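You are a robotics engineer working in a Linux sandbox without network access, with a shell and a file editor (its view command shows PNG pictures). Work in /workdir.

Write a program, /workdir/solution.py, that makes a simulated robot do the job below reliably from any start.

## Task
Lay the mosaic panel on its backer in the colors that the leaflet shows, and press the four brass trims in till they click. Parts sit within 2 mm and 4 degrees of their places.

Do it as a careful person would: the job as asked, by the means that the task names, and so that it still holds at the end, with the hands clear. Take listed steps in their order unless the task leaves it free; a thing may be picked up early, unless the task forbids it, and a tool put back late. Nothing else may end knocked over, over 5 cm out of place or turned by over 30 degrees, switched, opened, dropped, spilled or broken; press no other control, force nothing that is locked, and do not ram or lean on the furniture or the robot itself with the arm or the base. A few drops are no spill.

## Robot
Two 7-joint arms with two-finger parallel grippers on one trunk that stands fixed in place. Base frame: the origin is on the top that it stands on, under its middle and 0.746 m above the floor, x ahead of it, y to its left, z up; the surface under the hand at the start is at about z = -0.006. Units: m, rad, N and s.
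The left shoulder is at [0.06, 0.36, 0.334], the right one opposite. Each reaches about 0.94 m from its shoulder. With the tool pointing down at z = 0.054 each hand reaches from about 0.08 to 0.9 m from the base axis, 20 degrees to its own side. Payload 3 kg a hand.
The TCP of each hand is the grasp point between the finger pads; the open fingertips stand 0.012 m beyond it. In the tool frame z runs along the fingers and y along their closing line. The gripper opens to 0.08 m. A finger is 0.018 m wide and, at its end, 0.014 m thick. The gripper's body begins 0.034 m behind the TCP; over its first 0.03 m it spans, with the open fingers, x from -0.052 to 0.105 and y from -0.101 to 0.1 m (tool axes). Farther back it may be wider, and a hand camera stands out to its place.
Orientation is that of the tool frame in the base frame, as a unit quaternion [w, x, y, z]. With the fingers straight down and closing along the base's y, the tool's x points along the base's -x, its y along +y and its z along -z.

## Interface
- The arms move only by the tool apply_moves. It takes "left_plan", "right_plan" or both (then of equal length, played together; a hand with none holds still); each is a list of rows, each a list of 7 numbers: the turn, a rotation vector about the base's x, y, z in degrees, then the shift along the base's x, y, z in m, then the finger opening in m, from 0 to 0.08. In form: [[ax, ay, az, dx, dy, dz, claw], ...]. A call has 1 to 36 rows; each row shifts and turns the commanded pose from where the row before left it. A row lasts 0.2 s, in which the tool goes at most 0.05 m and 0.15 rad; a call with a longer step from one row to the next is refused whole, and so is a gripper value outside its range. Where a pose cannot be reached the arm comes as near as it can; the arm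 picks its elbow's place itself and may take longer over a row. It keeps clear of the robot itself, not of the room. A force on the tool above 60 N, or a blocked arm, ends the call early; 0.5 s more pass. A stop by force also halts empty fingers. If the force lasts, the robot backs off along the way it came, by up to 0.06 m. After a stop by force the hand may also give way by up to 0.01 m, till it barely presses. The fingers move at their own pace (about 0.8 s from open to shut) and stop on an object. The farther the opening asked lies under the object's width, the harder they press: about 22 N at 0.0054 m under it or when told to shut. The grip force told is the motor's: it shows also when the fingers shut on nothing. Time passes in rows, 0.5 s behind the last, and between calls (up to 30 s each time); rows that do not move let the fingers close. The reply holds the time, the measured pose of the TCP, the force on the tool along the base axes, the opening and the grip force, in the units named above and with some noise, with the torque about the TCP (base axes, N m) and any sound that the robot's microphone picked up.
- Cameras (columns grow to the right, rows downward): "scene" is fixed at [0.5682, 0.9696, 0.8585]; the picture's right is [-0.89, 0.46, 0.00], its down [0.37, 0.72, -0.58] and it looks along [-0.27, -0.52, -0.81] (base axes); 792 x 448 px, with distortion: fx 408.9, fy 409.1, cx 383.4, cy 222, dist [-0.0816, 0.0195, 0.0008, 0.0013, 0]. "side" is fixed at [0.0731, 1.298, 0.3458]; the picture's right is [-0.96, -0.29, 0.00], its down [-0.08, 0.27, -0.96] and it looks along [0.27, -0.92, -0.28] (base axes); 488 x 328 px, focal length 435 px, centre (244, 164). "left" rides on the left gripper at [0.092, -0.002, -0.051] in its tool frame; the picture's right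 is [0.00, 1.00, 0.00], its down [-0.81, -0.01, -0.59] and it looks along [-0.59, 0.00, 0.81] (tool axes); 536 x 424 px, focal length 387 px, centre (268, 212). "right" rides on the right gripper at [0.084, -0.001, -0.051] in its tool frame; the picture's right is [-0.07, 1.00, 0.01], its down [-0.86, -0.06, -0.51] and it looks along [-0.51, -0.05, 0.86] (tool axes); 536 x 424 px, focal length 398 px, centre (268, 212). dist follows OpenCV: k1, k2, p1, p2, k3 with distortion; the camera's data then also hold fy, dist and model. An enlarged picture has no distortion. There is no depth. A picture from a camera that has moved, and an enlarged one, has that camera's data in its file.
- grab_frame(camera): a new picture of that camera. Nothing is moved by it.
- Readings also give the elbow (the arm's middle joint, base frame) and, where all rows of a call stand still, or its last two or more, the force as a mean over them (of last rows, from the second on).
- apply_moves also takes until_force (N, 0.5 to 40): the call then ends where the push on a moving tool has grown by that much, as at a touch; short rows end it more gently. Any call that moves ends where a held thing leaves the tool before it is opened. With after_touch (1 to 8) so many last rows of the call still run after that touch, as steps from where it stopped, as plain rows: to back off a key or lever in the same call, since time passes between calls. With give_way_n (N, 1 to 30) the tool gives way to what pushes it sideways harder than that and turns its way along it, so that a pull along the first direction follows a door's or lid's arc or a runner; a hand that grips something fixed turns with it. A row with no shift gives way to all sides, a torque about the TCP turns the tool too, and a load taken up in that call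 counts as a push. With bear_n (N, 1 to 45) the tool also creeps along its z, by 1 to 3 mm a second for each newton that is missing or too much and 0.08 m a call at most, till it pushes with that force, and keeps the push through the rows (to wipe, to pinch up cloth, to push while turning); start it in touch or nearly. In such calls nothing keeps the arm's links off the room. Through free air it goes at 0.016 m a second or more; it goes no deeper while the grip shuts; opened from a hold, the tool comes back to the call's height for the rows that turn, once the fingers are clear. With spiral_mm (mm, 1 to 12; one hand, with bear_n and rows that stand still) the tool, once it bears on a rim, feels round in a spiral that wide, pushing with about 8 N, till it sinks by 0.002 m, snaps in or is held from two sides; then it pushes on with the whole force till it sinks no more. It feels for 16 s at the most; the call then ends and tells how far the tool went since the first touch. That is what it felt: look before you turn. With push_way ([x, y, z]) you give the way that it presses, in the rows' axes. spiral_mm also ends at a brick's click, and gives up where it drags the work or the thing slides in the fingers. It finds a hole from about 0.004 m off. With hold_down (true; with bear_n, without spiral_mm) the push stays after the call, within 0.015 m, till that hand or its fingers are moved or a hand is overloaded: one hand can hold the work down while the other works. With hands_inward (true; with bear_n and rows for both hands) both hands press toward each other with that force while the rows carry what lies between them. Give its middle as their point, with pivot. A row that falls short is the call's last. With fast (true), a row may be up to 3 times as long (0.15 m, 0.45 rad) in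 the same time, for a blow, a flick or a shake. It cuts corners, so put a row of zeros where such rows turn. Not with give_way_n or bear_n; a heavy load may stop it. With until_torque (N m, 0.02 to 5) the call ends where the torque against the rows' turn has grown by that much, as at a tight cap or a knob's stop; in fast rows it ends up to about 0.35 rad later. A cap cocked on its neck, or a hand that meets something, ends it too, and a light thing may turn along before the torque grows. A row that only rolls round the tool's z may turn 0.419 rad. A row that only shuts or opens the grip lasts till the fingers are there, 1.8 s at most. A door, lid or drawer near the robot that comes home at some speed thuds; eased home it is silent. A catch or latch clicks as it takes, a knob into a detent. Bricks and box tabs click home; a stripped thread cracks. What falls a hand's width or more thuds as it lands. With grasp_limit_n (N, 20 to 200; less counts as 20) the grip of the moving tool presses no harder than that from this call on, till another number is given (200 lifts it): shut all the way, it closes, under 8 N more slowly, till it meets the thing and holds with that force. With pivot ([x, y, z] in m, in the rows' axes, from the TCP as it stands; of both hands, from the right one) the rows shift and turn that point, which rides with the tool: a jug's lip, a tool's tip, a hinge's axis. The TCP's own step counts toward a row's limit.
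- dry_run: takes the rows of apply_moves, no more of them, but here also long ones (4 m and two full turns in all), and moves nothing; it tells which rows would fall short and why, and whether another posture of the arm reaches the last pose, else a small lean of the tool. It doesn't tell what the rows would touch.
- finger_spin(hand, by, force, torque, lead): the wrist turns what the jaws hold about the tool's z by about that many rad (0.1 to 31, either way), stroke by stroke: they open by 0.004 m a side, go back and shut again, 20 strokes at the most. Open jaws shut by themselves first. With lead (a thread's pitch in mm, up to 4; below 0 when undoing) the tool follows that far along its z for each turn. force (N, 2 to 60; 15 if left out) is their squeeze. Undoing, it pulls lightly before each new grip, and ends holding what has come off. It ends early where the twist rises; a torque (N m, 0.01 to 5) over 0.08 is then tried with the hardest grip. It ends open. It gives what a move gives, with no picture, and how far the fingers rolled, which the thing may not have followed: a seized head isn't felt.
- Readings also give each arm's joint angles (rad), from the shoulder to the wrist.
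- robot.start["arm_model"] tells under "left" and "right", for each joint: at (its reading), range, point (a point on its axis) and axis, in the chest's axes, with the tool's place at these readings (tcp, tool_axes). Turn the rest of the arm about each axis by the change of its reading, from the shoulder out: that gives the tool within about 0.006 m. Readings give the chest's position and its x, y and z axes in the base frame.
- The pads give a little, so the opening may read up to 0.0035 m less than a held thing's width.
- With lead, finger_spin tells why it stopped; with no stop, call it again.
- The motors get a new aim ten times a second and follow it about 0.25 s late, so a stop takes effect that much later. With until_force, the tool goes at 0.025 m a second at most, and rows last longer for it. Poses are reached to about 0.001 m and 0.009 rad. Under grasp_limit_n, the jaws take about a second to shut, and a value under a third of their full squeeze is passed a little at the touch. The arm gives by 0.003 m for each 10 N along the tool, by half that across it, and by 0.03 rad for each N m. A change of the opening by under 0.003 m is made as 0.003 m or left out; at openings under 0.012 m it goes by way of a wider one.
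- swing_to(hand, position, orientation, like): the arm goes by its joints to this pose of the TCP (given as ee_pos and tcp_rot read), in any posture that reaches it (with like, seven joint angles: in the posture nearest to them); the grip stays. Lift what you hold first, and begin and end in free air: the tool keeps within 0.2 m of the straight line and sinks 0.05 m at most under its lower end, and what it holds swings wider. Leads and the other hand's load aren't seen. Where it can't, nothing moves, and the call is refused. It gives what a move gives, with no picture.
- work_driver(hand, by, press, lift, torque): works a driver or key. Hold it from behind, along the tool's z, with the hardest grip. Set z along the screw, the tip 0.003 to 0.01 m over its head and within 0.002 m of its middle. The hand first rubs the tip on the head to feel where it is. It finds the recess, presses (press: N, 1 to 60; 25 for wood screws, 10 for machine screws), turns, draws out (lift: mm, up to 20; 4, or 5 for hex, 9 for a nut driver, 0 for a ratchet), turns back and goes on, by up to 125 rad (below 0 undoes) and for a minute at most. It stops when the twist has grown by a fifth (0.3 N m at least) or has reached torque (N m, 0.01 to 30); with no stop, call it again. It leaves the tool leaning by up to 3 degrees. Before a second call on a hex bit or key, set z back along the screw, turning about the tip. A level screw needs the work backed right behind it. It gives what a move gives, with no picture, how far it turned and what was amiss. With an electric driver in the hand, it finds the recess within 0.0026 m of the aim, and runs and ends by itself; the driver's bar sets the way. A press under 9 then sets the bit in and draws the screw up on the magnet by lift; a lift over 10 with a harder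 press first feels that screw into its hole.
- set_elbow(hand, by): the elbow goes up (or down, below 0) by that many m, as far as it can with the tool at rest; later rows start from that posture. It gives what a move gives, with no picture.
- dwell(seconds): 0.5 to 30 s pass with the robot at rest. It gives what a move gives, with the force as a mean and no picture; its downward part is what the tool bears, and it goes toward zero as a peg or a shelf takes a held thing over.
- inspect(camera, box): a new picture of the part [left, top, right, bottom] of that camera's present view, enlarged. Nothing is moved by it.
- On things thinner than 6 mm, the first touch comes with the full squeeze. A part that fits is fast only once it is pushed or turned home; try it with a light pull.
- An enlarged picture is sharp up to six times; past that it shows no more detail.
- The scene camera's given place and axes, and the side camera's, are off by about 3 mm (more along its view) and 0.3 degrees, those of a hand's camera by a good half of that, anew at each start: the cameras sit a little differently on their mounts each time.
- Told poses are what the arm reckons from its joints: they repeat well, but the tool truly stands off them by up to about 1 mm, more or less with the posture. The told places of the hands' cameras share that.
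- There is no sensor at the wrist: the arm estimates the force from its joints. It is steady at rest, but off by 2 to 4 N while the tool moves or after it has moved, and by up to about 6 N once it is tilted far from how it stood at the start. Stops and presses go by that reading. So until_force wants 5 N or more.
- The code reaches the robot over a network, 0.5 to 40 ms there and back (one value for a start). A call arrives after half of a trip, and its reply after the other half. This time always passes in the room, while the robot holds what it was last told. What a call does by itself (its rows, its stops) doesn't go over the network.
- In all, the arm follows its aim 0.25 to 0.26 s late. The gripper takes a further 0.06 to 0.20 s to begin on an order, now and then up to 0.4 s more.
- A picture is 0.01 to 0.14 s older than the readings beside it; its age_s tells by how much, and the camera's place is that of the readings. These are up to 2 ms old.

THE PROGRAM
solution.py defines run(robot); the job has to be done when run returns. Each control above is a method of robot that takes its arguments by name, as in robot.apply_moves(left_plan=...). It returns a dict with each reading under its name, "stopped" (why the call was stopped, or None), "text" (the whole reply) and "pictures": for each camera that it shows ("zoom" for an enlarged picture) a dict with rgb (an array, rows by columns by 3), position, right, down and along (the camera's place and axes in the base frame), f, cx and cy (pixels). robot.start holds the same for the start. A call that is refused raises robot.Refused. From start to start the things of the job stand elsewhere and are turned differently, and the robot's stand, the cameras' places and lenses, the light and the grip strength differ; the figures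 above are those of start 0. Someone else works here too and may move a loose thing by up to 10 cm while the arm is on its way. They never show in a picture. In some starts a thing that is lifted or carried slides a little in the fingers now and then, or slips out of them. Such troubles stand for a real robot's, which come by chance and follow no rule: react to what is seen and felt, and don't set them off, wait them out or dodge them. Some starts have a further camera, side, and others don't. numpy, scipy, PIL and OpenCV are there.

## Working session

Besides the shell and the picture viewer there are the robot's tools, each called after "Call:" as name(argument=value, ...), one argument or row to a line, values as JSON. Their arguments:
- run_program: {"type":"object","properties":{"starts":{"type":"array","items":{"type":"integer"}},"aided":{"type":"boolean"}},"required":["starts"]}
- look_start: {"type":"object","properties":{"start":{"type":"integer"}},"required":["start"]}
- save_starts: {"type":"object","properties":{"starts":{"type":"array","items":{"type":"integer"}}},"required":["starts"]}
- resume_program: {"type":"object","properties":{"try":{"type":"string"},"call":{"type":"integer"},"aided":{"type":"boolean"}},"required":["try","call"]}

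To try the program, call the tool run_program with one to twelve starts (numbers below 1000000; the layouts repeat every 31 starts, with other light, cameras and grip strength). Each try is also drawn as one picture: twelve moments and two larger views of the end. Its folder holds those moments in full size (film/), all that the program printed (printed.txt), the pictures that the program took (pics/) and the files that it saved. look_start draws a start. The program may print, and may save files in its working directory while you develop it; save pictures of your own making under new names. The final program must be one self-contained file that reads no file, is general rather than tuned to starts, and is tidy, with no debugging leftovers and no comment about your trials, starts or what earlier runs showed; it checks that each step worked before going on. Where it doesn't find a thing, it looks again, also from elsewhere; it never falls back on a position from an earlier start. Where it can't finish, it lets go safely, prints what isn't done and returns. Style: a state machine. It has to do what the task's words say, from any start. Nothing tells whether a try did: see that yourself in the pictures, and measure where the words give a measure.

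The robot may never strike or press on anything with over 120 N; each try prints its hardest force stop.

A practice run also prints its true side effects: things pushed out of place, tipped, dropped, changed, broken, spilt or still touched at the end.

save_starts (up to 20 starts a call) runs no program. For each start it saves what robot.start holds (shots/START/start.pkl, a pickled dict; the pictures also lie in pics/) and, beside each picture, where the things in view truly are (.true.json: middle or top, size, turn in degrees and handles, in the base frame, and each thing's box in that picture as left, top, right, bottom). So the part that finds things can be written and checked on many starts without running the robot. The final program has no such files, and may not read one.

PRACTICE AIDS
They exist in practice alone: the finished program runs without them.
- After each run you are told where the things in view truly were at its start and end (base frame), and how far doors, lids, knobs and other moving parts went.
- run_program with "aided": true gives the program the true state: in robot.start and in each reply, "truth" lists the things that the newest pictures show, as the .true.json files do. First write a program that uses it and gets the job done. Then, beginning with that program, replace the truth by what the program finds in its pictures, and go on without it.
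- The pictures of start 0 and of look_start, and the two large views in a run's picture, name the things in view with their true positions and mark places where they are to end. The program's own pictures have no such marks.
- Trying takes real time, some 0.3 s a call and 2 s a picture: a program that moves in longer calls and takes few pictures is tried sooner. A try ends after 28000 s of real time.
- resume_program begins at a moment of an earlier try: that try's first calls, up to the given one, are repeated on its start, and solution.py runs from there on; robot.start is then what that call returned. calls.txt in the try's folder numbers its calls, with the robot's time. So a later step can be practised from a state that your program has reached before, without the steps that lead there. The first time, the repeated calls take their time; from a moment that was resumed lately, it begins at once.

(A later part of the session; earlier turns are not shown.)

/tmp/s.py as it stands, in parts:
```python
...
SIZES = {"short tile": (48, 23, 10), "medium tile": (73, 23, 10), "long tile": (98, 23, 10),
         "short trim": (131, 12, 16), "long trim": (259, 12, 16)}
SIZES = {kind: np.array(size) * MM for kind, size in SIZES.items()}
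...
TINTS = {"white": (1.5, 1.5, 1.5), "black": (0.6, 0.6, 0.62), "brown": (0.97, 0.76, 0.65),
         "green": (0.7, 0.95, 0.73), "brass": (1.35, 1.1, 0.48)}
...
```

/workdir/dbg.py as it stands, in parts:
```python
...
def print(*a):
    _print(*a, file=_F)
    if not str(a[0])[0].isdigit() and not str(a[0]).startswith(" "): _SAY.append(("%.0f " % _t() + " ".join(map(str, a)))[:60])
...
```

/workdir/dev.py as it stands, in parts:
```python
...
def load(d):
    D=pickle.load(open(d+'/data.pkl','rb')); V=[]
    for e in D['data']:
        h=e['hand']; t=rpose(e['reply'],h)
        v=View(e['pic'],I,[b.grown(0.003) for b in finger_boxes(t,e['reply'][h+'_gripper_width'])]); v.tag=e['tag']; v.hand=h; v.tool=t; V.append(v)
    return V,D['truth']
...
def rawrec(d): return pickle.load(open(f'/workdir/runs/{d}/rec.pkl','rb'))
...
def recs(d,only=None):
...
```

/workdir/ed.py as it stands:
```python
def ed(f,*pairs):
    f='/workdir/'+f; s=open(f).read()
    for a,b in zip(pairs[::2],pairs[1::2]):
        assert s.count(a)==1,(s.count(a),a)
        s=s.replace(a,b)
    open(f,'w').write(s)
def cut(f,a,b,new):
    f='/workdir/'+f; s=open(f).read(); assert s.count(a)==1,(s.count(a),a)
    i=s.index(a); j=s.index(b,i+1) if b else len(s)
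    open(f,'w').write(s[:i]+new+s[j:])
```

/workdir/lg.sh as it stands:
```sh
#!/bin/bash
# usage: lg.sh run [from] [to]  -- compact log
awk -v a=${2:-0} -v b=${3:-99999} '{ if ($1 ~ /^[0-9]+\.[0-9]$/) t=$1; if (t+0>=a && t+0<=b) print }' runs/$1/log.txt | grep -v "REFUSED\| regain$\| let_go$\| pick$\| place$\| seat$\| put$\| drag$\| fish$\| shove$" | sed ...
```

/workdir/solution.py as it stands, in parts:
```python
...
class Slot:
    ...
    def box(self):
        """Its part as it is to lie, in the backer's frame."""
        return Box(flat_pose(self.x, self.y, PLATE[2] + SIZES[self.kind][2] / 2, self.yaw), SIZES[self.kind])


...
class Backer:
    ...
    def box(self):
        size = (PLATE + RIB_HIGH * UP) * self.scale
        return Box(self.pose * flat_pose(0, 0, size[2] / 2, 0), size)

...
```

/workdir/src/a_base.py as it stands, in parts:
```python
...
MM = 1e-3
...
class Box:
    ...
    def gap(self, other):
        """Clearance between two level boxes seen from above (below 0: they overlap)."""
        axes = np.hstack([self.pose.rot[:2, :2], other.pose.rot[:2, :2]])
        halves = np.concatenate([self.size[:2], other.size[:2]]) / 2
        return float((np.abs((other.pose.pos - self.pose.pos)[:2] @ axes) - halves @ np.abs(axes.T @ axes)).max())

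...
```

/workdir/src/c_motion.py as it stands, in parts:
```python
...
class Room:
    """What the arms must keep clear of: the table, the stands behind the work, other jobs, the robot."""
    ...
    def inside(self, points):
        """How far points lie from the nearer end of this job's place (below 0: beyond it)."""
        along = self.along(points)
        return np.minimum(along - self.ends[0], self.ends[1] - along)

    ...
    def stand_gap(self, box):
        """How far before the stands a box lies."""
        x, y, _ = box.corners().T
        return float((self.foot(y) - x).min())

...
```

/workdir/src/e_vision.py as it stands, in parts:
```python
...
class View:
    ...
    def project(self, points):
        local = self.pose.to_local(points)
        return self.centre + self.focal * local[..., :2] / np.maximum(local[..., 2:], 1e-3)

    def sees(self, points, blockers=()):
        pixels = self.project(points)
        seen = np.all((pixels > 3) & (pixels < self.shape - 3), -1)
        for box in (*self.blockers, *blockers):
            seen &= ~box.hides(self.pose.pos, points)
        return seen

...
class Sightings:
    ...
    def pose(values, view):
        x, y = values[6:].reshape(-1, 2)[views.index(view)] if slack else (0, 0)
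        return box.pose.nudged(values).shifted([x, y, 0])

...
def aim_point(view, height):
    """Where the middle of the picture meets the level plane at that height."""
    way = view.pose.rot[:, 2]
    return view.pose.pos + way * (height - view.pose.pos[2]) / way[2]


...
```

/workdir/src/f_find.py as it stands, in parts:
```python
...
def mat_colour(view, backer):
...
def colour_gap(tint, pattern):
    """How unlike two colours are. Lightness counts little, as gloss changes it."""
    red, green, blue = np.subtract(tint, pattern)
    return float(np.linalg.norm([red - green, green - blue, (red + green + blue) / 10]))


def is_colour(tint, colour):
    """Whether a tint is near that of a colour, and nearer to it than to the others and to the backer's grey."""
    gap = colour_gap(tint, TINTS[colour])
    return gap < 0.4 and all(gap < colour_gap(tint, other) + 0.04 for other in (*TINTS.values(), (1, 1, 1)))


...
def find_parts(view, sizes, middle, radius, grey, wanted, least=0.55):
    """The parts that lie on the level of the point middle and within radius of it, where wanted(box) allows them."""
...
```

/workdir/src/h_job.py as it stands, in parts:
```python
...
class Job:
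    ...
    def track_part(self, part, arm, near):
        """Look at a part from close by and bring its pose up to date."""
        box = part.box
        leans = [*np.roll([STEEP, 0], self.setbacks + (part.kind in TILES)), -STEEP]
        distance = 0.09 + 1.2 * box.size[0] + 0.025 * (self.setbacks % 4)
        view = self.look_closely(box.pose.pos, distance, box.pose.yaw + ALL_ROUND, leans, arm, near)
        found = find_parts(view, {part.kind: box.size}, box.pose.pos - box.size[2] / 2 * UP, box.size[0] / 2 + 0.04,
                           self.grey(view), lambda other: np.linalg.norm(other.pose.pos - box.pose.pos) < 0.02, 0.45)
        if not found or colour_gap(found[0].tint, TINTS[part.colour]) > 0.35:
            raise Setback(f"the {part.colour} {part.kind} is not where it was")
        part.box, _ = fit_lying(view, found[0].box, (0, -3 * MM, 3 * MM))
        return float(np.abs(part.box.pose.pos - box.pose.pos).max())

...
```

View /workdir/m1.png

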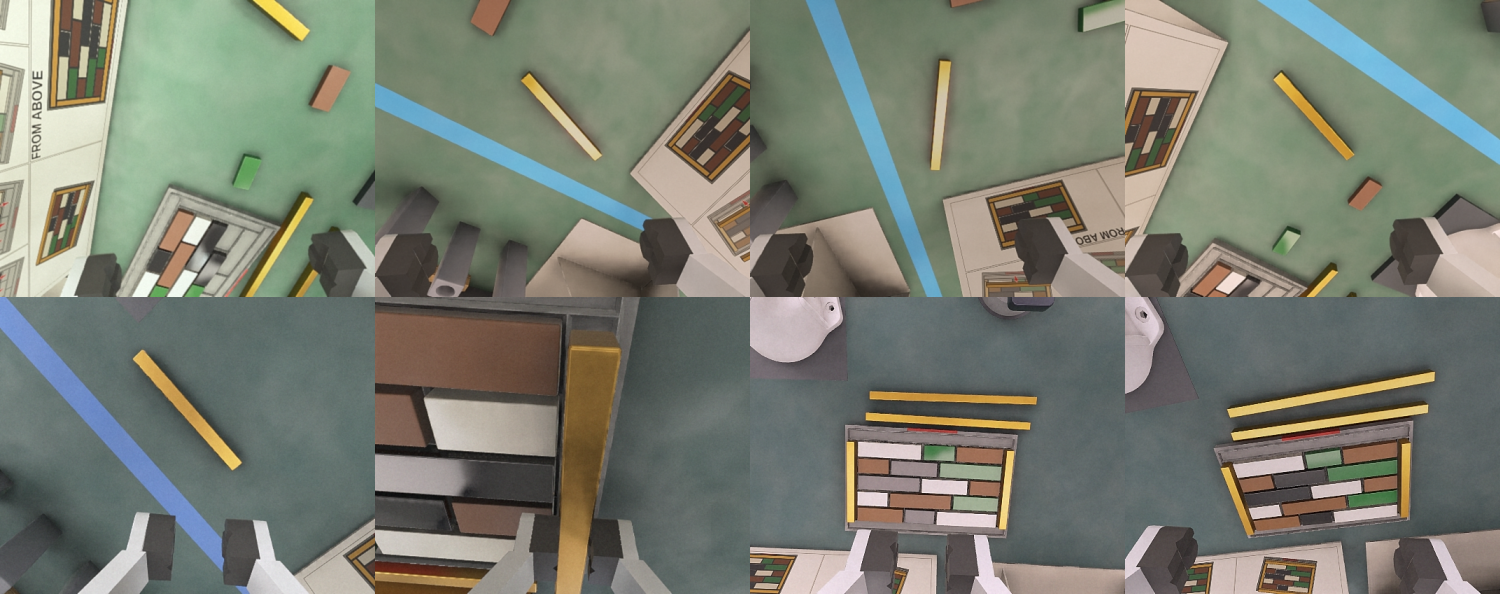

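```bash
cd /workdir; grep -n "CHOOSE.*None long trim" -A14 runs/050_start334/log.txt | grep -v " box " | cut -c1-150 | head -40; sed -n 141,160p src/f_find.py; cat > t105.py <<'E'
from dev import *
R=rawrec('050_start316')
for v in recs(R,range(80,93)):
    p=np.array([0.384,-0.443,v.backer.pose.pos[2]])
    if not v.sees(p[None])[0]: continue
    sizes={k:SIZES[k]*v.backer.scale for k in SIZES}
    g=mat_colour(v,v.backer)/v.mat_tint
    F=find_parts(v,sizes,aim_point(v,p[2]),0.33,g,lambda b:np.linalg.norm(b.pose.pos-p)<0.07)
    print(v.n,v.project(p).round(),[(f.kind,round(f.score,2),f.tint.round(2),round(colour_gap(f.tint,TINTS['brass']),2)) for f in F])
E
python t105.py
```

```text
9: 146.7 CHOOSE left pick None long trim [ 0.22  -0.114] [-0.01   0.002] lean 0 cost 0.3 cpu 19.0 
10- 146.7 pick
15-    touch 0.3 over table, 6.3 over lowest
16-    lifted along 0.000 width 12.2 F [ 0.8 -1.8  2. ] T [ 0.16  0.1  -0.12]
17-    width -0.5
18- 182.2 put
19-    touch 2.2 over table, 8.4 over lowest
20- 189.1 CHOOSE left drag None None [ 0.342 -0.122] [-0.017  0.001] lean 0 cost 0.5 cpu 3.8 
21- 189.1 drag
22-    #23 backer 0.88 d [ 0.9  0.8 -0. ] -0.09 deg
23-    touch 13.0 over table, 4.1 over lowest
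--
253: 867.2 CHOOSE left pick None long trim [ 0.154 -0.133] [0.016 0.021] lean 0 cost 0.1 cpu 12.1 
254- 867.2 pick
259-    touch 0.3 over table, 6.3 over lowest
260-    lifted along 0.000 width 12.2 F [-0.2  0.4 -0.9] T [-0.12 -0.01 -0.11]
261-    width -0.5
262- 894.5 put
263-    touch 2.3 over table, 7.4 over lowest
264- 901.7 CHOOSE left drag None short tile [ 0.082 -0.233] [0.03  0.052] lean 28 cost 2.8 cpu 7.6 
265- 901.7 drag
--
433:1435.2 CHOOSE left drag None long trim [ 0.221 -0.092] [-0.027  0.029] lean 0 cost 0.1 cpu 2.8 
434-1435.2 drag
439-    touch 17.1 over table, 8.2 over lowest
444-1454.7 CHOOSE left drag None None [ 0.331 -0.122] [-0.027  0.001] lean 0 cost -0.3 cpu 0.7 
445-1454.7 drag
446-    #101 backer 0.82 d [-0.8  0.5 -0. ] 0.02 deg
447-    touch 23.6 over table, 14.7 over lowest
--
449:1473.1 CHOOSE right pick None long trim [ 0.193 -0.063] [-0.023  0.131] lean 0 cost 0.7 cpu 1.4 
450-1473.1 pick
455-    touch 0.0 over table, 6.0 over lowest
456-    lifted along 0.125 width 12.2 F [ 0.5  1.3 -1. ] T [ 0.09  0.02 -0.08]
457-    width -0.5
458-1500.5 put
459-    touch 1.9 over table, 7.8 over lowest
460-1507.9 CHOOSE right pick brass long trim of step 8 long trim [0.17  0.068] [ 0.22  -0.193] lean 0 cost 0.7 cpu 0.1 
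461-1507.9 pick
def merge_parts(sightings, slots):
    """One part for each of the slots that it can fill, out of sightings that may repeat or contradict each other."""
    parts = []
    for part in sorted(sightings, key=lambda part: -part.score):
        same = next((other for other in parts if part.box.gap(other.box) < -4 * MM), None)
        if same is None:
            parts.append(part)
        elif same.kind == part.kind:
            same.tint = min(same.tint, part.tint, key=sum)
    cost = np.array([[colour_gap(part.tint, TINTS[slot.colour]) - 0.2 * part.score if part.kind == slot.kind else 9
                      for slot in slots] for part in parts]).reshape(len(parts), len(slots))
    pairs = [(i, j) for i, j in zip(*linear_sum_assignment(np.minimum(cost, 0))) if cost[i, j] < 0]
    return [replace(parts[i], colour=slots[j].colour) for i, j in pairs]


def brass_frames(rgb, yellowness):
    """The corners, clockwise, of the closed brass frames in a picture."""
    rgb = cv2.GaussianBlur(rgb, (0, 0), 0.7) / np.percentile(rgb, 97, (0, 1))
    brass = (rgb[..., :2].min(2) - rgb[..., 2] > yellowness * rgb.max(2) + 0.02).astype(np.uint8)
    brass = cv2.morphologyEx(brass, cv2.MORPH_CLOSE, np.ones((5, 5)))
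80 [170. 147.] [('short trim', 1.94, array([1.29, 1.3 , 1.06], dtype=float32), 0.47)]
81 [160.  16.] []
91 [164.  79.] [('short trim', 1.93, array([1.29, 1.31, 1.08], dtype=float32), 0.48)]
92 [173. 202.] [('short trim', 1.94, array([1.27, 1.29, 1.16], dtype=float32), 0.56)]
```

```bash
cd /workdir && PYTHONPATH=. python - <<'E'
from ed import *
if 'def unlikeness' not in open('src/f_find.py').read():
    ed('src/f_find.py','''def is_colour(tint, colour):''','''def unlikeness(tint, colour):
    """How much a part's tint speaks against a colour. Less so for brass, which gloss can bleach almost white."""
    return colour_gap(tint, TINTS[colour]) * (0.6 if colour == "brass" else 1)


def is_colour(tint, colour):''','colour_gap(part.tint, TINTS[slot.colour]) - 0.2','unlikeness(part.tint, slot.colour) - 0.2')
    ed('src/h_job.py','colour_gap(found[0].tint, TINTS[part.colour]) > 0.35','unlikeness(found[0].tint, part.colour) > 0.35')
E
cat src/*.py > solution.py; python -c "import solution"; cat > t106.py <<'E'
from dev import *
R=rawrec('050_start334')
for v in recs(R,range(23,82)):
    size=SIZES['long trim']*v.backer.scale; p=np.array([0.19,-0.11,v.backer.pose.pos[2]])
    if v.sees(p+np.array([[0,.14,0],[0,-.14,0]])).all():
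        F=find_parts(v,{'t':size},p,0.2,np.ones(3),lambda b:b.pose.pos[0]<0.235,0.45)
        print(v.n,round(v.t),v.state,[(f.box.pose.pos[:2].round(3).tolist(),round(f.score,1)) for f in F])
E
python t106.py; ./lg.sh 050_start334 890 1280 | grep "CHOOSE\|^[a-z]" | cut -c1-110
```

```text
23 196 drag [([0.21, -0.111], 1.9)]
62 884 pick [([0.209, -0.111], 2.0), ([0.155, -0.131], 2.0)]
81 1299 pick [([0.183, -0.085], 2.0), ([0.221, -0.092], 2.0)]
 901.7 CHOOSE left drag None short tile [ 0.082 -0.233] [0.03 0.052] lean 28 cost 2.8 cpu 7.6 
 932.3 CHOOSE left pick brown short tile of step 5 short tile [ 0.112 -0.185] [ 0.187 -0.031] lean 0 cost 0.6 
 962.5 CHOOSE right pick brown medium tile of step 6 medium tile [0.328 0.253] [-0.051 -0.292] lean 0 cost 1.1
1009.0 CHOOSE left pick None short tile [0.083 0.121] [ 0.067 -0.033] lean 0 cost 3.8 cpu 1.0 
1055.8 CHOOSE left pick green short tile of step 6 short tile [0.15 0.088] [ 0.124 -0.196] lean 0 cost 1.3 cpu
1085.7 CHOOSE left drag None long tile [0.427 0.104] [-0.017 0.019] lean 0 cost 0.2 cpu 1.5 
1100.8 CHOOSE left pick white long tile of step 6 long tile [0.41 0.122] [-0.139 -0.31 ] lean 0 cost 0.7 cpu 0
1129.3 CHOOSE right pick brass short trim of step 7 short trim [ 0.351 -0.4 ] [-0.015 0.408] lean 0 cost 1.8 c
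1175.1 CHOOSE right pick None short trim [ 0.184 -0.486] [0.066 0.014] lean 0 cost 4.2 cpu 1.5 
1215.0 CHOOSE right pick brass short trim of step 7 short trim [ 0.25 -0.472] [0.076 0.219] lean 0 cost 4.9 cp
1274.8 CHOOSE left pick brass long trim of step 8 long trim [ 0.21 -0.112] [ 0.04 -0.008] lean 0 cost 0.5 cpu 
pick: the brass long trim is not where it was
```

```bash
cd /workdir && cat > t107.py <<'E'
# false trims that the looser brass test would let through, on recorded surveys
from dev import *
t0=time.time(); n=0
for d in sorted(glob.glob('runs/0[45]*/rec.pkl'))[::-1]:
    if time.time()-t0>420: break
    name=d.split('/')[1]; R=rawrec(name)
    idx=[i for i,e in enumerate(R) if e['state']=='survey'][:6]
    if not idx or not glob.glob(f'runs/{name}/lay.pkl'): continue
    l=pickle.load(open(f'runs/{name}/lay.pkl','rb')); room=Room(); room.foot_y,room.foot_x=l['foot']; room.ends=l.get('ends',(-9,9))
    T=[np.array(p[2:5]) for p in l['parts'] if 'trim' in p[0]]; n+=1
    for v in recs(R,idx):
        b=v.backer; sizes={k:SIZES[k]*b.scale for k in SIZES if 'trim' in k}
        ok=lambda box: box.gap(b.box)>-4*MM and room.stand_gap(box)>-0.015 and room.inside(box.pose.pos)>-0.06
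        for f in find_parts(v,sizes,aim_point(v,b.pose.pos[2]),0.33,mat_colour(v,b)/v.mat_tint,ok):
            real=min(np.linalg.norm(f.box.pose.pos-t) for t in T)<0.015
            c=unlikeness(f.tint,'brass')-0.2*f.score
            if (not real and c<0.08) or (real and c>-0.03): print(name,v.n,real,f.kind,f.box.pose.pos.round(3),round(f.score,2),f.tint.round(2),round(c,2),flush=True)
print(n)
E
timeout 560 python t107.py | tail -30
```

```text
048_start250 21 True short trim [ 0.19   0.144 -0.001] 1.28 [0.43 0.37 0.23] 0.08
047_start95 24 False short trim [ 0.358  0.569 -0.001] 1.62 [0.98 0.97 0.96] 0.07
046_start85 42 False long trim [ 0.057 -0.005 -0.   ] 1.42 [1.27 1.   0.39] -0.26
044_start58 19 True short trim [ 0.236 -0.149  0.006] 1.5 [0.35 0.33 0.14] 0.02
041_start39 22 True short trim [0.344 0.076 0.004] 1.95 [1.27 1.33 1.3 ] 0.01
041_start39 22 True short trim [0.339 0.088 0.004] 1.5 [0.45 0.36 0.13] -0.02
041_start34 23 True short trim [0.208 0.193 0.008] 1.31 [0.38 0.36 0.14] 0.04
50
```

```bash
cd /workdir && cat src/*.py > solution.py && python -c "import solution" && awk 'length>120' solution.py; cp solution.py clean_051.py; grep -c "pickle\|truth" solution.py
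```

```text
0
```

Call:
run_program(
  starts=[404,407,410,413,416,419,422,425,428,431,405,408],
)

```text
start 404: the program ran to its end; ended at 1166 s after 763 calls; force stops 0; side effects: none; picture: runs/051_start404/film.png
truly, at the start (base frame, m): ribbed backer middle [0.355, -0.121, 0.002], turned -93.0 degrees; long white tile middle [0.436, 0.084, -0.001], turned 67.0 degrees; short black tile middle [0.35, -0.362, -0.001], turned -114.0 degrees; medium brown tile middle [0.46, 0.199, -0.001], turned -89.0 degrees; medium green tile middle [0.268, 0.26, -0.001], turned -86.0 degrees; long brown tile middle [0.416, -0.341, -0.001], turned -87.0 degrees; short white tile middle [0.236, -0.317, -0.001], turned -116.0 degrees; short brown tile middle [0.118, -0.206, -0.001], turned -141.0 degrees; medium white tile middle [0.131, 0.16, -0.001], turned -75.0 degrees; long black tile middle [0.273, 0.126, -0.001], turned 85.0 degrees; long green tile middle [0.392, 0.127, -0.001], turned -100.0 degrees; medium black tile middle [0.228, 0.127, -0.001], turned -100.0 degrees; short brown tile middle [0.285, -0.299, -0.001], turned -93.0 degrees; medium brown tile middle [0.347, 0.258, -0.001], turned -96.0 degrees; short green tile middle [0.386, 0.232, -0.001], turned -98.0 degrees; long white tile middle [0.318, 0.092, -0.001], turned -94.0 degrees
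truly, at the end (base frame, m): ribbed backer middle [0.347, -0.122, 0.002], turned -93.0 degrees; long white tile middle [0.29, -0.184, 0.011], turned 87.0 degrees; short black tile middle [0.4, -0.137, 0.011], turned -93.0 degrees; medium brown tile middle [0.298, -0.044, 0.011], turned -93.0 degrees; medium green tile middle [0.378, -0.047, 0.011], turned -93.0 degrees; long brown tile middle [0.373, -0.136, 0.011], turned -93.0 degrees; short white tile middle [0.369, -0.212, 0.011], turned -94.0 degrees; short brown tile middle [0.352, -0.034, 0.011], turned -93.0 degrees; medium white tile middle [0.348, -0.097, 0.011], turned -93.0 degrees; long black tile middle [0.343, -0.186, 0.011], turned 87.0 degrees; long green tile middle [0.324, -0.058, 0.011], turned -93.0 degrees; medium black tile middle [0.319, -0.146, 0.011], turned -93.0 degrees; short brown tile middle [0.315, -0.21, 0.011], turned -93.0 degrees; medium brown tile middle [0.396, -0.202, 0.011], turned -93.0 degrees; short green tile middle [0.294, -0.107, 0.011], turned -93.0 degrees; long white tile middle [0.404, -0.062, 0.011], turned -93.0 degrees
pick: something lies under the fingers
The mosaic is laid and all four trims have clicked.

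start 407: the program ran to its end; ended at 1088 s after 716 calls; force stops 0; side effects: none; picture: runs/051_start407/film.png
truly, at the start (base frame, m): ribbed backer middle [0.372, -0.099, 0.0], turned -92.0 degrees; long white tile middle [0.383, 0.114, -0.003], turned -81.0 degrees; short black tile middle [0.452, 0.117, -0.003], turned -95.0 degrees; medium brown tile middle [0.275, 0.265, -0.003], turned -95.0 degrees; medium green tile middle [0.46, 0.316, -0.003], turned -98.0 degrees; long brown tile middle [0.168, 0.176, -0.003], turned -90.0 degrees; short white tile middle [0.283, -0.303, -0.003], turned -95.0 degrees; short brown tile middle [0.416, -0.289, -0.003], turned -95.0 degrees; medium white tile middle [0.384, 0.299, -0.003], turned -71.0 degrees; long black tile middle [0.228, 0.257, -0.003], turned 74.0 degrees; long green tile middle [0.286, 0.14, -0.003], turned -86.0 degrees; medium black tile middle [0.468, -0.306, -0.003], turned -77.0 degrees; short brown tile middle [0.234, -0.33, -0.003], turned -100.0 degrees; medium brown tile middle [0.232, 0.148, -0.003], turned -86.0 degrees; short green tile middle [0.35, -0.287, -0.003], turned 89.0 degrees; long white tile middle [0.34, 0.136, -0.003], turned -80.0 degrees
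truly, at the end (base frame, m): ribbed backer middle [0.368, -0.099, 0.0], turned -92.0 degrees; long white tile middle [0.314, -0.159, 0.009], turned -92.0 degrees; short black tile middle [0.42, -0.113, 0.009], turned -92.0 degrees; medium brown tile middle [0.319, -0.022, 0.009], turned -92.0 degrees; medium green tile middle [0.397, -0.026, 0.009], turned -92.0 degrees; long brown tile middle [0.394, -0.112, 0.009], turned -92.0 degrees; short white tile middle [0.391, -0.186, 0.009], turned -92.0 degrees; short brown tile middle [0.371, -0.013, 0.009], turned -92.0 degrees; medium white tile middle [0.369, -0.075, 0.009], turned -92.0 degrees; long black tile middle [0.366, -0.161, 0.009], turned 88.0 degrees; long green tile middle [0.344, -0.036, 0.009], turned -92.0 degrees; medium black tile middle [0.341, -0.122, 0.009], turned -92.0 degrees; short brown tile middle [0.338, -0.184, 0.009], turned -92.0 degrees; medium brown tile middle [0.417, -0.175, 0.009], turned -92.0 degrees; short green tile middle [0.316, -0.085, 0.009], turned 88.0 degrees; long white tile middle [0.422, -0.038, 0.009], turned -92.0 degrees
pick: the short tile is not held as it should be
The mosaic is laid and all four trims have clicked.

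start 410: the program ran to its end; ended at 1164 s after 776 calls; force stops 2, the hardest at 60 N; side effects: none; picture: runs/051_start410/film.png
truly, at the start (base frame, m): ribbed backer middle [0.37, -0.079, 0.006], turned -89.0 degrees; long white tile middle [0.381, 0.155, 0.002], turned -81.0 degrees; short black tile middle [0.319, -0.271, 0.002], turned -83.0 degrees; medium brown tile middle [0.441, -0.3, 0.002], turned -92.0 degrees; medium green tile middle [0.387, 0.279, 0.002], turned 80.0 degrees; long brown tile middle [0.189, 0.102, 0.002], turned -89.0 degrees; short white tile middle [0.385, -0.306, 0.002], turned -51.0 degrees; short brown tile middle [0.266, -0.3, 0.002], turned -73.0 degrees; medium white tile middle [0.229, 0.275, 0.002], turned -71.0 degrees; long black tile middle [0.453, 0.137, 0.002], turned -85.0 degrees; long green tile middle [0.235, 0.155, 0.002], turned -83.0 degrees; medium black tile middle [0.307, 0.128, 0.002], turned 78.0 degrees; short brown tile middle [0.135, -0.244, 0.002], turned -82.0 degrees; medium brown tile middle [0.309, 0.286, 0.002], turned -92.0 degrees; short green tile middle [0.081, 0.177, 0.002], turned -88.0 degrees; long white tile middle [0.436, 0.279, 0.002], turned -94.0 degrees
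truly, at the end (base frame, m): ribbed backer middle [0.355, -0.085, 0.006], turned -89.0 degrees; long white tile middle [0.411, -0.016, 0.015], turned -89.0 degrees; short black tile middle [0.413, -0.098, 0.015], turned -89.0 degrees; medium brown tile middle [0.295, -0.005, 0.015], turned -89.0 degrees; medium green tile middle [0.382, -0.004, 0.015], turned 91.0 degrees; long brown tile middle [0.384, -0.098, 0.015], turned -89.0 degrees; short white tile middle [0.385, -0.181, 0.015], turned -89.0 degrees; short brown tile middle [0.353, 0.009, 0.015], turned -89.0 degrees; medium white tile middle [0.354, -0.059, 0.015], turned -89.0 degrees; long black tile middle [0.356, -0.155, 0.015], turned -89.0 degrees; long green tile middle [0.324, -0.018, 0.015], turned -89.0 degrees; medium black tile middle [0.326, -0.113, 0.015], turned 91.0 degrees; short brown tile middle [0.328, -0.182, 0.015], turned -89.0 degrees; medium brown tile middle [0.414, -0.166, 0.015], turned -89.0 degrees; short green tile middle [0.296, -0.074, 0.015], turned 91.0 degrees; long white tile middle [0.299, -0.155, 0.015], turned -89.0 degrees
pick: the medium tile is not held as it should be
drag: the hand was stopped by force
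The mosaic is laid and all four trims have clicked.

start 413: the program ran to its end; ended at 1311 s after 839 calls; force stops 0; side effects: none; picture: runs/051_start413/film.png
truly, at the start (base frame, m): ribbed backer middle [0.348, -0.124, 0.006], turned -94.0 degrees; long white tile middle [0.402, 0.19, 0.003], turned -70.0 degrees; short black tile middle [0.291, -0.326, 0.003], turned -82.0 degrees; medium brown tile middle [0.185, 0.265, 0.003], turned -85.0 degrees; medium green tile middle [0.462, 0.192, 0.003], turned -95.0 degrees; long brown tile middle [0.421, 0.081, 0.003], turned 76.0 degrees; short white tile middle [0.188, -0.307, 0.003], turned 88.0 degrees; short brown tile middle [0.145, -0.214, 0.003], turned -69.0 degrees; medium white tile middle [0.341, -0.348, 0.003], turned -90.0 degrees; long black tile middle [0.374, 0.09, 0.003], turned 84.0 degrees; long green tile middle [0.279, 0.233, 0.003], turned 98.0 degrees; medium black tile middle [0.147, 0.11, 0.003], turned -96.0 degrees; short brown tile middle [0.234, 0.129, 0.003], turned -105.0 degrees; medium brown tile middle [0.4, -0.343, 0.003], turned 117.0 degrees; short green tile middle [0.358, 0.269, 0.003], turned 76.0 degrees; long white tile middle [0.283, 0.1, 0.003], turned -98.0 degrees
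truly, at the end (base frame, m): ribbed backer middle [0.339, -0.125, 0.006], turned -91.0 degrees; long white tile middle [0.393, -0.063, 0.015], turned -92.0 degrees; short black tile middle [0.392, -0.138, 0.015], turned -91.0 degrees; medium brown tile middle [0.288, -0.048, 0.015], turned -91.0 degrees; medium green tile middle [0.367, -0.05, 0.015], turned -91.0 degrees; long brown tile middle [0.365, -0.138, 0.015], turned 89.0 degrees; short white tile middle [0.363, -0.213, 0.015], turned 89.0 degrees; short brown tile middle [0.31, -0.212, 0.015], turned -92.0 degrees; medium white tile middle [0.34, -0.1, 0.015], turned -91.0 degrees; long black tile middle [0.337, -0.187, 0.015], turned 89.0 degrees; long green tile middle [0.313, -0.061, 0.015], turned 89.0 degrees; medium black tile middle [0.312, -0.149, 0.015], turned -91.0 degrees; short brown tile middle [0.341, -0.037, 0.015], turned -92.0 degrees; medium brown tile middle [0.39, -0.201, 0.015], turned 89.0 degrees; short green tile middle [0.286, -0.112, 0.015], turned 89.0 degrees; long white tile middle [0.285, -0.187, 0.015], turned -92.0 degrees
place: stopped (right hand): the held thing left the tool; the commanded pose is now the measured one
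place: stopped (right hand): the held thing left the tool; the commanded pose is now the measured one
The mosaic is laid and all four trims have clicked.

start 416: the program ran to its end; ended at 1850 s after 1162 calls; force stops 2, the hardest at 101 N; side effects: none; picture: runs/051_start416/film.png
truly, at the start (base frame, m): ribbed backer middle [0.35, 0.116, 0.002], turned -90.0 degrees; long white tile middle [0.375, 0.365, -0.001], turned -98.0 degrees; short black tile middle [0.118, -0.046, -0.001], turned 123.0 degrees; medium brown tile middle [0.242, 0.478, -0.001], turned -87.0 degrees; medium green tile middle [0.337, 0.49, -0.001], turned -68.0 degrees; long brown tile middle [0.234, -0.134, -0.001], turned 6.0 degrees; short white tile middle [0.35, -0.065, -0.001], turned -84.0 degrees; short brown tile middle [0.31, -0.064, -0.001], turned 95.0 degrees; medium white tile middle [0.449, 0.348, -0.001], turned -86.0 degrees; long black tile middle [0.26, 0.356, -0.001], turned -94.0 degrees; long green tile middle [0.325, 0.325, -0.001], turned 92.0 degrees; medium black tile middle [0.417, 0.439, -0.001], turned -75.0 degrees; short brown tile middle [0.402, -0.079, -0.001], turned -66.0 degrees; medium brown tile middle [0.447, 0.509, -0.001], turned -70.0 degrees; short green tile middle [0.198, -0.062, -0.001], turned -78.0 degrees; long white tile middle [0.142, 0.489, -0.001], turned 117.0 degrees
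truly, at the end (base frame, m): ribbed backer middle [0.351, 0.117, 0.002], turned -94.0 degrees; long white tile middle [0.409, 0.178, 0.011], turned -94.0 degrees; short black tile middle [0.404, 0.101, 0.011], turned -94.0 degrees; medium brown tile middle [0.4, 0.036, 0.011], turned -94.0 degrees; medium green tile middle [0.383, 0.192, 0.011], turned -94.0 degrees; long brown tile middle [0.377, 0.103, 0.011], turned 86.0 degrees; short white tile middle [0.372, 0.025, 0.011], turned -94.0 degrees; short brown tile middle [0.356, 0.207, 0.011], turned 86.0 degrees; medium white tile middle [0.352, 0.142, 0.011], turned -94.0 degrees; long black tile middle [0.346, 0.053, 0.011], turned -94.0 degrees; long green tile middle [0.327, 0.184, 0.011], turned 86.0 degrees; medium black tile middle [0.322, 0.094, 0.011], turned -94.0 degrees; short brown tile middle [0.317, 0.029, 0.011], turned -94.0 degrees; medium brown tile middle [0.301, 0.199, 0.011], turned -94.0 degrees; short green tile middle [0.297, 0.134, 0.011], turned -94.0 degrees; long white tile middle [0.292, 0.056, 0.011], turned -94.0 degrees
pick: the brass short trim is not where it was
drag: the brass short trim is not where it was
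latch: the brass long trim of step 8 has not clicked
The mosaic is laid and all four trims have clicked.

start 419: the program ran to its end; ended at 1251 s after 824 calls; force stops 0; side effects: none; picture: runs/051_start419/film.png
truly, at the start (base frame, m): ribbed backer middle [0.379, -0.037, 0.002], turned -84.0 degrees; long white tile middle [0.413, 0.179, -0.001], turned 94.0 degrees; short black tile middle [0.24, 0.34, -0.001], turned 113.0 degrees; medium brown tile middle [0.272, -0.273, -0.001], turned 88.0 degrees; medium green tile middle [0.421, 0.31, -0.001], turned -102.0 degrees; long brown tile middle [0.047, 0.183, -0.001], turned 104.0 degrees; short white tile middle [0.394, -0.247, -0.001], turned -106.0 degrees; short brown tile middle [0.336, -0.257, -0.001], turned -70.0 degrees; medium white tile middle [0.13, 0.054, -0.001], turned 43.0 degrees; long black tile middle [0.351, 0.303, -0.001], turned -85.0 degrees; long green tile middle [0.261, 0.163, -0.001], turned -81.0 degrees; medium black tile middle [0.36, 0.167, -0.001], turned 97.0 degrees; short brown tile middle [0.206, -0.252, -0.001], turned -102.0 degrees; medium brown tile middle [0.19, 0.241, -0.001], turned -90.0 degrees; short green tile middle [0.461, -0.23, -0.001], turned -76.0 degrees; long white tile middle [0.412, -0.31, -0.001], turned 10.0 degrees
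truly, at the end (base frame, m): ribbed backer middle [0.368, -0.039, 0.002], turned -84.0 degrees; long white tile middle [0.32, -0.109, 0.011], turned 96.0 degrees; short black tile middle [0.423, -0.045, 0.011], turned 96.0 degrees; medium brown tile middle [0.429, -0.11, 0.011], turned 96.0 degrees; medium green tile middle [0.386, 0.04, 0.011], turned -84.0 degrees; long brown tile middle [0.396, -0.049, 0.011], turned -84.0 degrees; short white tile middle [0.404, -0.126, 0.011], turned -84.0 degrees; short brown tile middle [0.358, 0.05, 0.011], turned -84.0 degrees; medium white tile middle [0.365, -0.014, 0.011], turned -84.0 degrees; long black tile middle [0.374, -0.103, 0.011], turned -84.0 degrees; long green tile middle [0.334, 0.023, 0.011], turned -84.0 degrees; medium black tile middle [0.343, -0.067, 0.011], turned 96.0 degrees; short brown tile middle [0.35, -0.131, 0.011], turned -84.0 degrees; medium brown tile middle [0.305, 0.032, 0.011], turned -84.0 degrees; short green tile middle [0.312, -0.033, 0.011], turned -84.0 degrees; long white tile middle [0.415, 0.031, 0.011], turned 96.0 degrees
The mosaic is laid and all four trims have clicked.

start 422: the program ran to its end; ended at 1239 s after 833 calls; force stops 0; side effects: none; picture: runs/051_start422/film.png
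truly, at the start (base frame, m): ribbed backer middle [0.393, -0.099, 0.003], turned -96.0 degrees; long white tile middle [0.37, -0.454, 0.0], turned 12.0 degrees; short black tile middle [0.365, -0.302, 0.0], turned 98.0 degrees; medium brown tile middle [0.298, 0.232, 0.0], turned -72.0 degrees; medium green tile middle [0.465, 0.261, 0.0], turned -118.0 degrees; long brown tile middle [0.179, 0.125, 0.0], turned -103.0 degrees; short white tile middle [0.426, -0.308, 0.0], turned 96.0 degrees; short brown tile middle [0.256, -0.286, 0.0], turned -90.0 degrees; medium white tile middle [0.218, 0.275, 0.0], turned -84.0 degrees; long black tile middle [0.467, 0.14, 0.0], turned -84.0 degrees; long green tile middle [0.33, 0.126, 0.0], turned -93.0 degrees; medium black tile middle [0.4, 0.246, 0.0], turned -90.0 degrees; short brown tile middle [0.207, -0.307, 0.0], turned -100.0 degrees; medium brown tile middle [0.298, -0.322, 0.0], turned -102.0 degrees; short green tile middle [0.347, 0.305, 0.0], turned -95.0 degrees; long white tile middle [0.402, 0.118, 0.0], turned 74.0 degrees
truly, at the end (base frame, m): ribbed backer middle [0.392, -0.098, 0.003], turned -96.0 degrees; long white tile middle [0.454, -0.038, 0.012], turned 84.0 degrees; short black tile middle [0.446, -0.117, 0.012], turned 84.0 degrees; medium brown tile middle [0.44, -0.183, 0.012], turned -96.0 degrees; medium green tile middle [0.428, -0.022, 0.012], turned -96.0 degrees; long brown tile middle [0.418, -0.113, 0.012], turned -96.0 degrees; short white tile middle [0.411, -0.193, 0.012], turned 84.0 degrees; short brown tile middle [0.401, -0.006, 0.012], turned -96.0 degrees; medium white tile middle [0.395, -0.072, 0.012], turned -96.0 degrees; long black tile middle [0.386, -0.165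, 0.012], turned -96.0 degrees; long green tile middle [0.371, -0.029, 0.012], turned -96.0 degrees; medium black tile middle [0.361, -0.121, 0.012], turned -96.0 degrees; short brown tile middle [0.355, -0.187, 0.012], turned -96.0 degrees; medium brown tile middle [0.344, -0.014, 0.012], turned -96.0 degrees; short green tile middle [0.337, -0.08, 0.012], turned -96.0 degrees; long white tile middle [0.33, -0.159, 0.012], turned 84.0 degrees
pick: something lies under the fingers
pick: the medium tile is not held as it should be
put: stopped (right hand): the held thing left the tool; the commanded pose is now the measured one
The mosaic is laid and all four trims have clicked.

start 425: the program ran to its end; ended at 1305 s after 838 calls; force stops 0; side effects: none; picture: runs/051_start425/film.png
truly, at the start (base frame, m): ribbed backer middle [0.377, -0.098, -0.002], turned -86.0 degrees; long white tile middle [0.389, -0.328, -0.005], turned -97.0 degrees; short black tile middle [0.44, -0.281, -0.005], turned 79.0 degrees; medium brown tile middle [0.327, 0.247, -0.005], turned 115.0 degrees; medium green tile middle [0.245, 0.106, -0.005], turned -108.0 degrees; long brown tile middle [0.436, 0.241, -0.005], turned 88.0 degrees; short white tile middle [0.263, 0.266, -0.005], turned -94.0 degrees; short brown tile middle [0.307, -0.318, -0.005], turned -81.0 degrees; medium white tile middle [0.169, 0.232, -0.005], turned -60.0 degrees; long black tile middle [0.43, 0.125, -0.005], turned -81.0 degrees; long green tile middle [0.39, 0.114, -0.005], turned 101.0 degrees; medium black tile middle [0.382, 0.238, -0.005], turned -72.0 degrees; short brown tile middle [0.138, -0.224, -0.005], turned -82.0 degrees; medium brown tile middle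 [0.34, 0.101, -0.005], turned 81.0 degrees; short green tile middle [0.25, -0.343, -0.005], turned 96.0 degrees; long white tile middle [0.173, 0.11, -0.005], turned -111.0 degrees
truly, at the end (base frame, m): ribbed backer middle [0.369, -0.099, -0.002], turned -85.0 degrees; long white tile middle [0.418, -0.031, 0.007], turned -85.0 degrees; short black tile middle [0.425, -0.107, 0.007], turned 95.0 degrees; medium brown tile middle [0.309, -0.027, 0.007], turned 95.0 degrees; medium green tile middle [0.39, -0.02, 0.007], turned -85.0 degrees; long brown tile middle [0.397, -0.11, 0.007], turned 95.0 degrees; short white tile middle [0.403, -0.187, 0.007], turned -85.0 degrees; short brown tile middle [0.362, -0.01, 0.007], turned -85.0 degrees; medium white tile middle [0.367, -0.074, 0.007], turned -85.0 degrees; long black tile middle [0.375, -0.164, 0.007], turned -85.0 degrees; long green tile middle [0.336, -0.037, 0.007], turned 95.0 degrees; medium black tile middle [0.344, -0.126, 0.007], turned -85.0 degrees; short brown tile middle [0.349, -0.191, 0.007], turned -85.0 degrees; medium brown tile middle [0.43, -0.172, 0.007], turned 94.0 degrees; short green tile middle [0.314, -0.092, 0.007], turned 95.0 degrees; long white tile middle [0.32, -0.168, 0.007], turned -85.0 degrees
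place: stopped (right hand): the held thing left the tool; the commanded pose is now the measured one
place: the long trim does not go down into its place
The mosaic is laid and all four trims have clicked.

start 428: the program ran to its end; ended at 1568 s after 997 calls; force stops 0; side effects: none; picture: runs/051_start428/film.png
truly, at the start (base frame, m): ribbed backer middle [0.349, -0.109, 0.007], turned -98.0 degrees; long white tile middle [0.184, 0.143, 0.004], turned -83.0 degrees; short black tile middle [0.095, -0.175, 0.004], turned -64.0 degrees; medium brown tile middle [0.182, 0.254, 0.004], turned -88.0 degrees; medium green tile middle [0.361, 0.108, 0.004], turned 70.0 degrees; long brown tile middle [0.447, 0.27, 0.004], turned 59.0 degrees; short white tile middle [0.286, -0.328, 0.004], turned -96.0 degrees; short brown tile middle [0.358, -0.297, 0.004], turned -79.0 degrees; medium white tile middle [0.262, 0.273, 0.004], turned -118.0 degrees; long black tile middle [0.332, 0.281, 0.004], turned -79.0 degrees; long green tile middle [0.252, 0.165, 0.004], turned -93.0 degrees; medium black tile middle [0.42, 0.117, 0.004], turned -117.0 degrees; short brown tile middle [0.229, -0.341, 0.004], turned -94.0 degrees; medium brown tile middle [0.304, -0.392, 0.004], turned 168.0 degrees; short green tile middle [0.405, -0.299, 0.004], turned -78.0 degrees; long white tile middle [0.306, 0.114, 0.004], turned -92.0 degrees
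truly, at the end (base frame, m): ribbed backer middle [0.339, -0.109, 0.007], turned -98.0 degrees; long white tile middle [0.276, -0.166, 0.017], turned 83.0 degrees; short black tile middle [0.391, -0.129, 0.017], turned -98.0 degrees; medium brown tile middle [0.295, -0.025, 0.017], turned -98.0 degrees; medium green tile middle [0.376, -0.035, 0.017], turned 82.0 degrees; long brown tile middle [0.363, -0.125, 0.017], turned 82.0 degrees; short white tile middle [0.353, -0.202, 0.017], turned -98.0 degrees; short brown tile middle [0.351, -0.02, 0.017], turned -98.0 degrees; medium white tile middle [0.342, -0.084, 0.017], turned -98.0 degrees; long black tile middle [0.33, -0.173, 0.017], turned -98.0 degrees; long green tile middle [0.32, -0.041, 0.017], turned -97.0 degrees; medium black tile middle [0.308, -0.13, 0.017], turned -98.0 degrees; short brown tile middle [0.3, -0.195, 0.017], turned -98.0 degrees; medium brown tile middle [0.382, -0.193, 0.017], turned -98.0 degrees; short green tile middle [0.286, -0.089, 0.017], turned -98.0 degrees; long white tile middle [0.401, -0.052, 0.017], turned -98.0 degrees
pick: something lies under the fingers
place: stopped (left hand): the held thing left the tool; the commanded pose is now the measured one
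pick: the black medium tile is not where it was
place: stopped (left hand): the held thing left the tool; the commanded pose is now the measured one
The mosaic is laid and all four trims have clicked.

start 431: the program ran to its end; ended at 1166 s after 801 calls; force stops 1, the hardest at 60 N; side effects: none; picture: runs/051_start431/film.png
truly, at the start (base frame, m): ribbed backer middle [0.371, -0.062, 0.003], turned -90.0 degrees; long white tile middle [0.359, 0.141, 0.0], turned -94.0 degrees; short black tile middle [0.44, -0.294, 0.0], turned -100.0 degrees; medium brown tile middle [0.185, 0.274, 0.0], turned 114.0 degrees; medium green tile middle [0.315, 0.171, 0.0], turned 90.0 degrees; long brown tile middle [0.376, 0.313, 0.0], turned 75.0 degrees; short white tile middle [0.279, -0.259, 0.0], turned 107.0 degrees; short brown tile middle [0.255, 0.289, 0.0], turned 99.0 degrees; medium white tile middle [0.39, -0.306, 0.0], turned 105.0 degrees; long black tile middle [0.429, 0.137, 0.0], turned -89.0 degrees; long green tile middle [0.152, 0.139, 0.0], turned -103.0 degrees; medium black tile middle [0.27, -0.415, 0.0], turned 9.0 degrees; short brown tile middle [0.129, -0.235, 0.0], turned -105.0 degrees; medium brown tile middle [0.417, 0.261, 0.0], turned -136.0 degrees; short green tile middle [0.315, -0.244, 0.0], turned -72.0 degrees; long white tile middle [0.326, 0.279, 0.0], turned 79.0 degrees
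truly, at the end (base frame, m): ribbed backer middle [0.365, -0.065, 0.003], turned -91.0 degrees; long white tile middle [0.418, -0.004, 0.011], turned -91.0 degrees; short black tile middle [0.417, -0.077, 0.011], turned -91.0 degrees; medium brown tile middle [0.315, 0.01, 0.011], turned 89.0 degrees; medium green tile middle [0.392, 0.009, 0.011], turned 89.0 degrees; long brown tile middle [0.391, -0.078, 0.011], turned 89.0 degrees; short white tile middle [0.39, -0.151, 0.011], turned 89.0 degrees; short brown tile middle [0.367, 0.021, 0.011], turned 89.0 degrees; medium white tile middle [0.366, -0.041, 0.011], turned 89.0 degrees; long black tile middle [0.364, -0.126, 0.011], turned -91.0 degrees; long green tile middle [0.341, -0.002, 0.011], turned -91.0 degrees; medium black tile middle [0.339, -0.088, 0.011], turned 89.0 degrees; short brown tile middle [0.338, -0.15, 0.011], turned -91.0 degrees; medium brown tile middle [0.416, -0.14, 0.011], turned -91.0 degrees; short green tile middle [0.313, -0.052, 0.011], turned -91.0 degrees; long white tile middle [0.312, -0.125, 0.011], turned 89.0 degrees
The mosaic is laid and all four trims have clicked.

start 405: the program ran to its end; ended at 4291 s after 2847 calls; force stops 2, the hardest at 65 N; side effects: none; picture: runs/051_start405/film.png
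truly, at the start (base frame, m): ribbed backer middle [0.361, 0.415, -0.002], turned -90.0 degrees; long white tile middle [0.277, 0.784, -0.005], turned 96.0 degrees; short black tile middle [0.312, 0.177, -0.005], turned -38.0 degrees; medium brown tile middle [0.37, 0.789, -0.005], turned -82.0 degrees; medium green tile middle [0.42, 0.807, -0.005], turned -89.0 degrees; long brown tile middle [0.147, 0.637, -0.005], turned -92.0 degrees; short white tile middle [0.376, 0.193, -0.005], turned -90.0 degrees; short brown tile middle [0.15, 0.227, -0.005], turned -105.0 degrees; medium white tile middle [0.12, 0.76, -0.005], turned -86.0 degrees; long black tile middle [0.426, 0.644, -0.005], turned -82.0 degrees; long green tile middle [0.224, 0.621, -0.005], turned -119.0 degrees; medium black tile middle [0.324, 0.801, -0.005], turned -84.0 degrees; short brown tile middle [0.264, 0.224, -0.005], turned -78.0 degrees; medium brown tile middle [0.352, 0.659, -0.005], turned 122.0 degrees; short green tile middle [0.417, 0.237, -0.005], turned -93.0 degrees; long white tile middle [0.293, 0.64, -0.005], turned -88.0 degrees
truly, at the end (base frame, m): ribbed backer middle [0.346, 0.42, -0.002], turned -90.0 degrees; long white tile middle [0.291, 0.356, 0.007], turned 90.0 degrees; short black tile middle [0.4, 0.407, 0.007], turned 90.0 degrees; medium brown tile middle [0.292, 0.497, 0.007], turned 90.0 degrees; medium green tile middle [0.373, 0.496, 0.007], turned -90.0 degrees; long brown tile middle [0.372, 0.407, 0.007], turned 90.0 degrees; short white tile middle [0.371, 0.331, 0.007], turned -90.0 degrees; short brown tile middle [0.318, 0.331, 0.007], turned -90.0 degrees; medium white tile middle [0.345, 0.444, 0.007], turned -90.0 degrees; long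 black tile middle [0.345, 0.356, 0.007], turned -90.0 degrees; long green tile middle [0.319, 0.484, 0.007], turned 90.0 degrees; medium black tile middle [0.318, 0.395, 0.007], turned 90.0 degrees; short brown tile middle [0.346, 0.509, 0.007], turned -90.0 degrees; medium brown tile middle [0.398, 0.343, 0.007], turned 90.0 degrees; short green tile middle [0.292, 0.433, 0.007], turned -90.0 degrees; long white tile middle [0.399, 0.483, 0.007], turned -90.0 degrees
pick: the long tile is not held as it should be
place: stopped (left hand): the held thing left the tool; the commanded pose is now the measured one
pick: the short tile is not held as it should be
pick: the medium tile is not held as it should be
pick: the long trim is not held as it should be
shove: the hand was stopped by force
choose: no brass long trim of step 8 is to be seen
choose: no brass long trim of step 8 is to be seen
choose: no brass long trim of step 8 is to be seen
choose: no brass long trim of step 8 is to be seen
choose: no brass long trim of step 8 is to be seen
choose: no brass long trim of step 8 is to be seen
choose: no brass long trim of step 8 is to be seen
choose: no brass long trim of step 8 is to be seen
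choose: no brass long trim of step 8 is to be seen
shove: the fingers felt nothing under them
choose: no brass long trim of step 8 is to be seen
choose: no brass long trim of step 8 is to be seen
Not done: brass long trim of step 8

start 408: the program ran to its end; ended at 1077 s after 704 calls; force stops 0; side effects: none; picture: runs/051_start408/film.png
truly, at the start (base frame, m): ribbed backer middle [0.375, 0.04, 0.005], turned -96.0 degrees; long white tile middle [0.511, 0.4, 0.002], turned 89.0 degrees; short black tile middle [0.323, -0.149, 0.002], turned -67.0 degrees; medium brown tile middle [0.309, -0.213, 0.002], turned -162.0 degrees; medium green tile middle [0.287, 0.423, 0.002], turned 83.0 degrees; long brown tile middle [0.223, 0.298, 0.002], turned -87.0 degrees; short white tile middle [0.368, -0.148, 0.002], turned -77.0 degrees; short brown tile middle [0.326, 0.344, 0.002], turned -67.0 degrees; medium white tile middle [0.401, 0.254, 0.002], turned 96.0 degrees; long black tile middle [0.233, 0.449, 0.002], turned -115.0 degrees; long green tile middle [0.261, 0.245, 0.002], turned -115.0 degrees; medium black tile middle [0.461, 0.361, 0.002], turned -110.0 degrees; short brown tile middle [0.192, -0.158, 0.002], turned -112.0 degrees; medium brown tile middle [0.267, -0.144, 0.002], turned 96.0 degrees; short green tile middle [0.433, -0.211, 0.002], turned -105.0 degrees; long white tile middle [0.347, 0.239, 0.002], turned -85.0 degrees
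truly, at the end (base frame, m): ribbed backer middle [0.365, 0.039, 0.005], turned -96.0 degrees; long white tile middle [0.308, -0.016, 0.013], turned 84.0 degrees; short black tile middle [0.415, 0.023, 0.013], turned -96.0 degrees; medium brown tile middle [0.321, 0.116, 0.013], turned -96.0 degrees; medium green tile middle [0.397, 0.109, 0.013], turned 84.0 degrees; long brown tile middle [0.389, 0.024, 0.013], turned -96.0 degrees; short white tile middle [0.382, -0.047, 0.013], turned -96.0 degrees; short brown tile middle [0.331, -0.043, 0.013], turned -95.0 degrees; medium white tile middle [0.367, 0.062, 0.013], turned 84.0 degrees; long black tile middle [0.359, -0.022, 0.013], turned -96.0 degrees; long green tile middle [0.346, 0.102, 0.013], turned -96.0 degrees; medium black tile middle [0.337, 0.018, 0.013], turned -96.0 degrees; short brown tile middle [0.373, 0.123, 0.013], turned -96.0 degrees; medium brown tile middle [0.409, -0.038, 0.013], turned 84.0 degrees; short green tile middle [0.315, 0.056, 0.013], turned -96.0 degrees; long white tile middle [0.422, 0.094, 0.013], turned -96.0 degrees
The mosaic is laid and all four trims have clicked.
```

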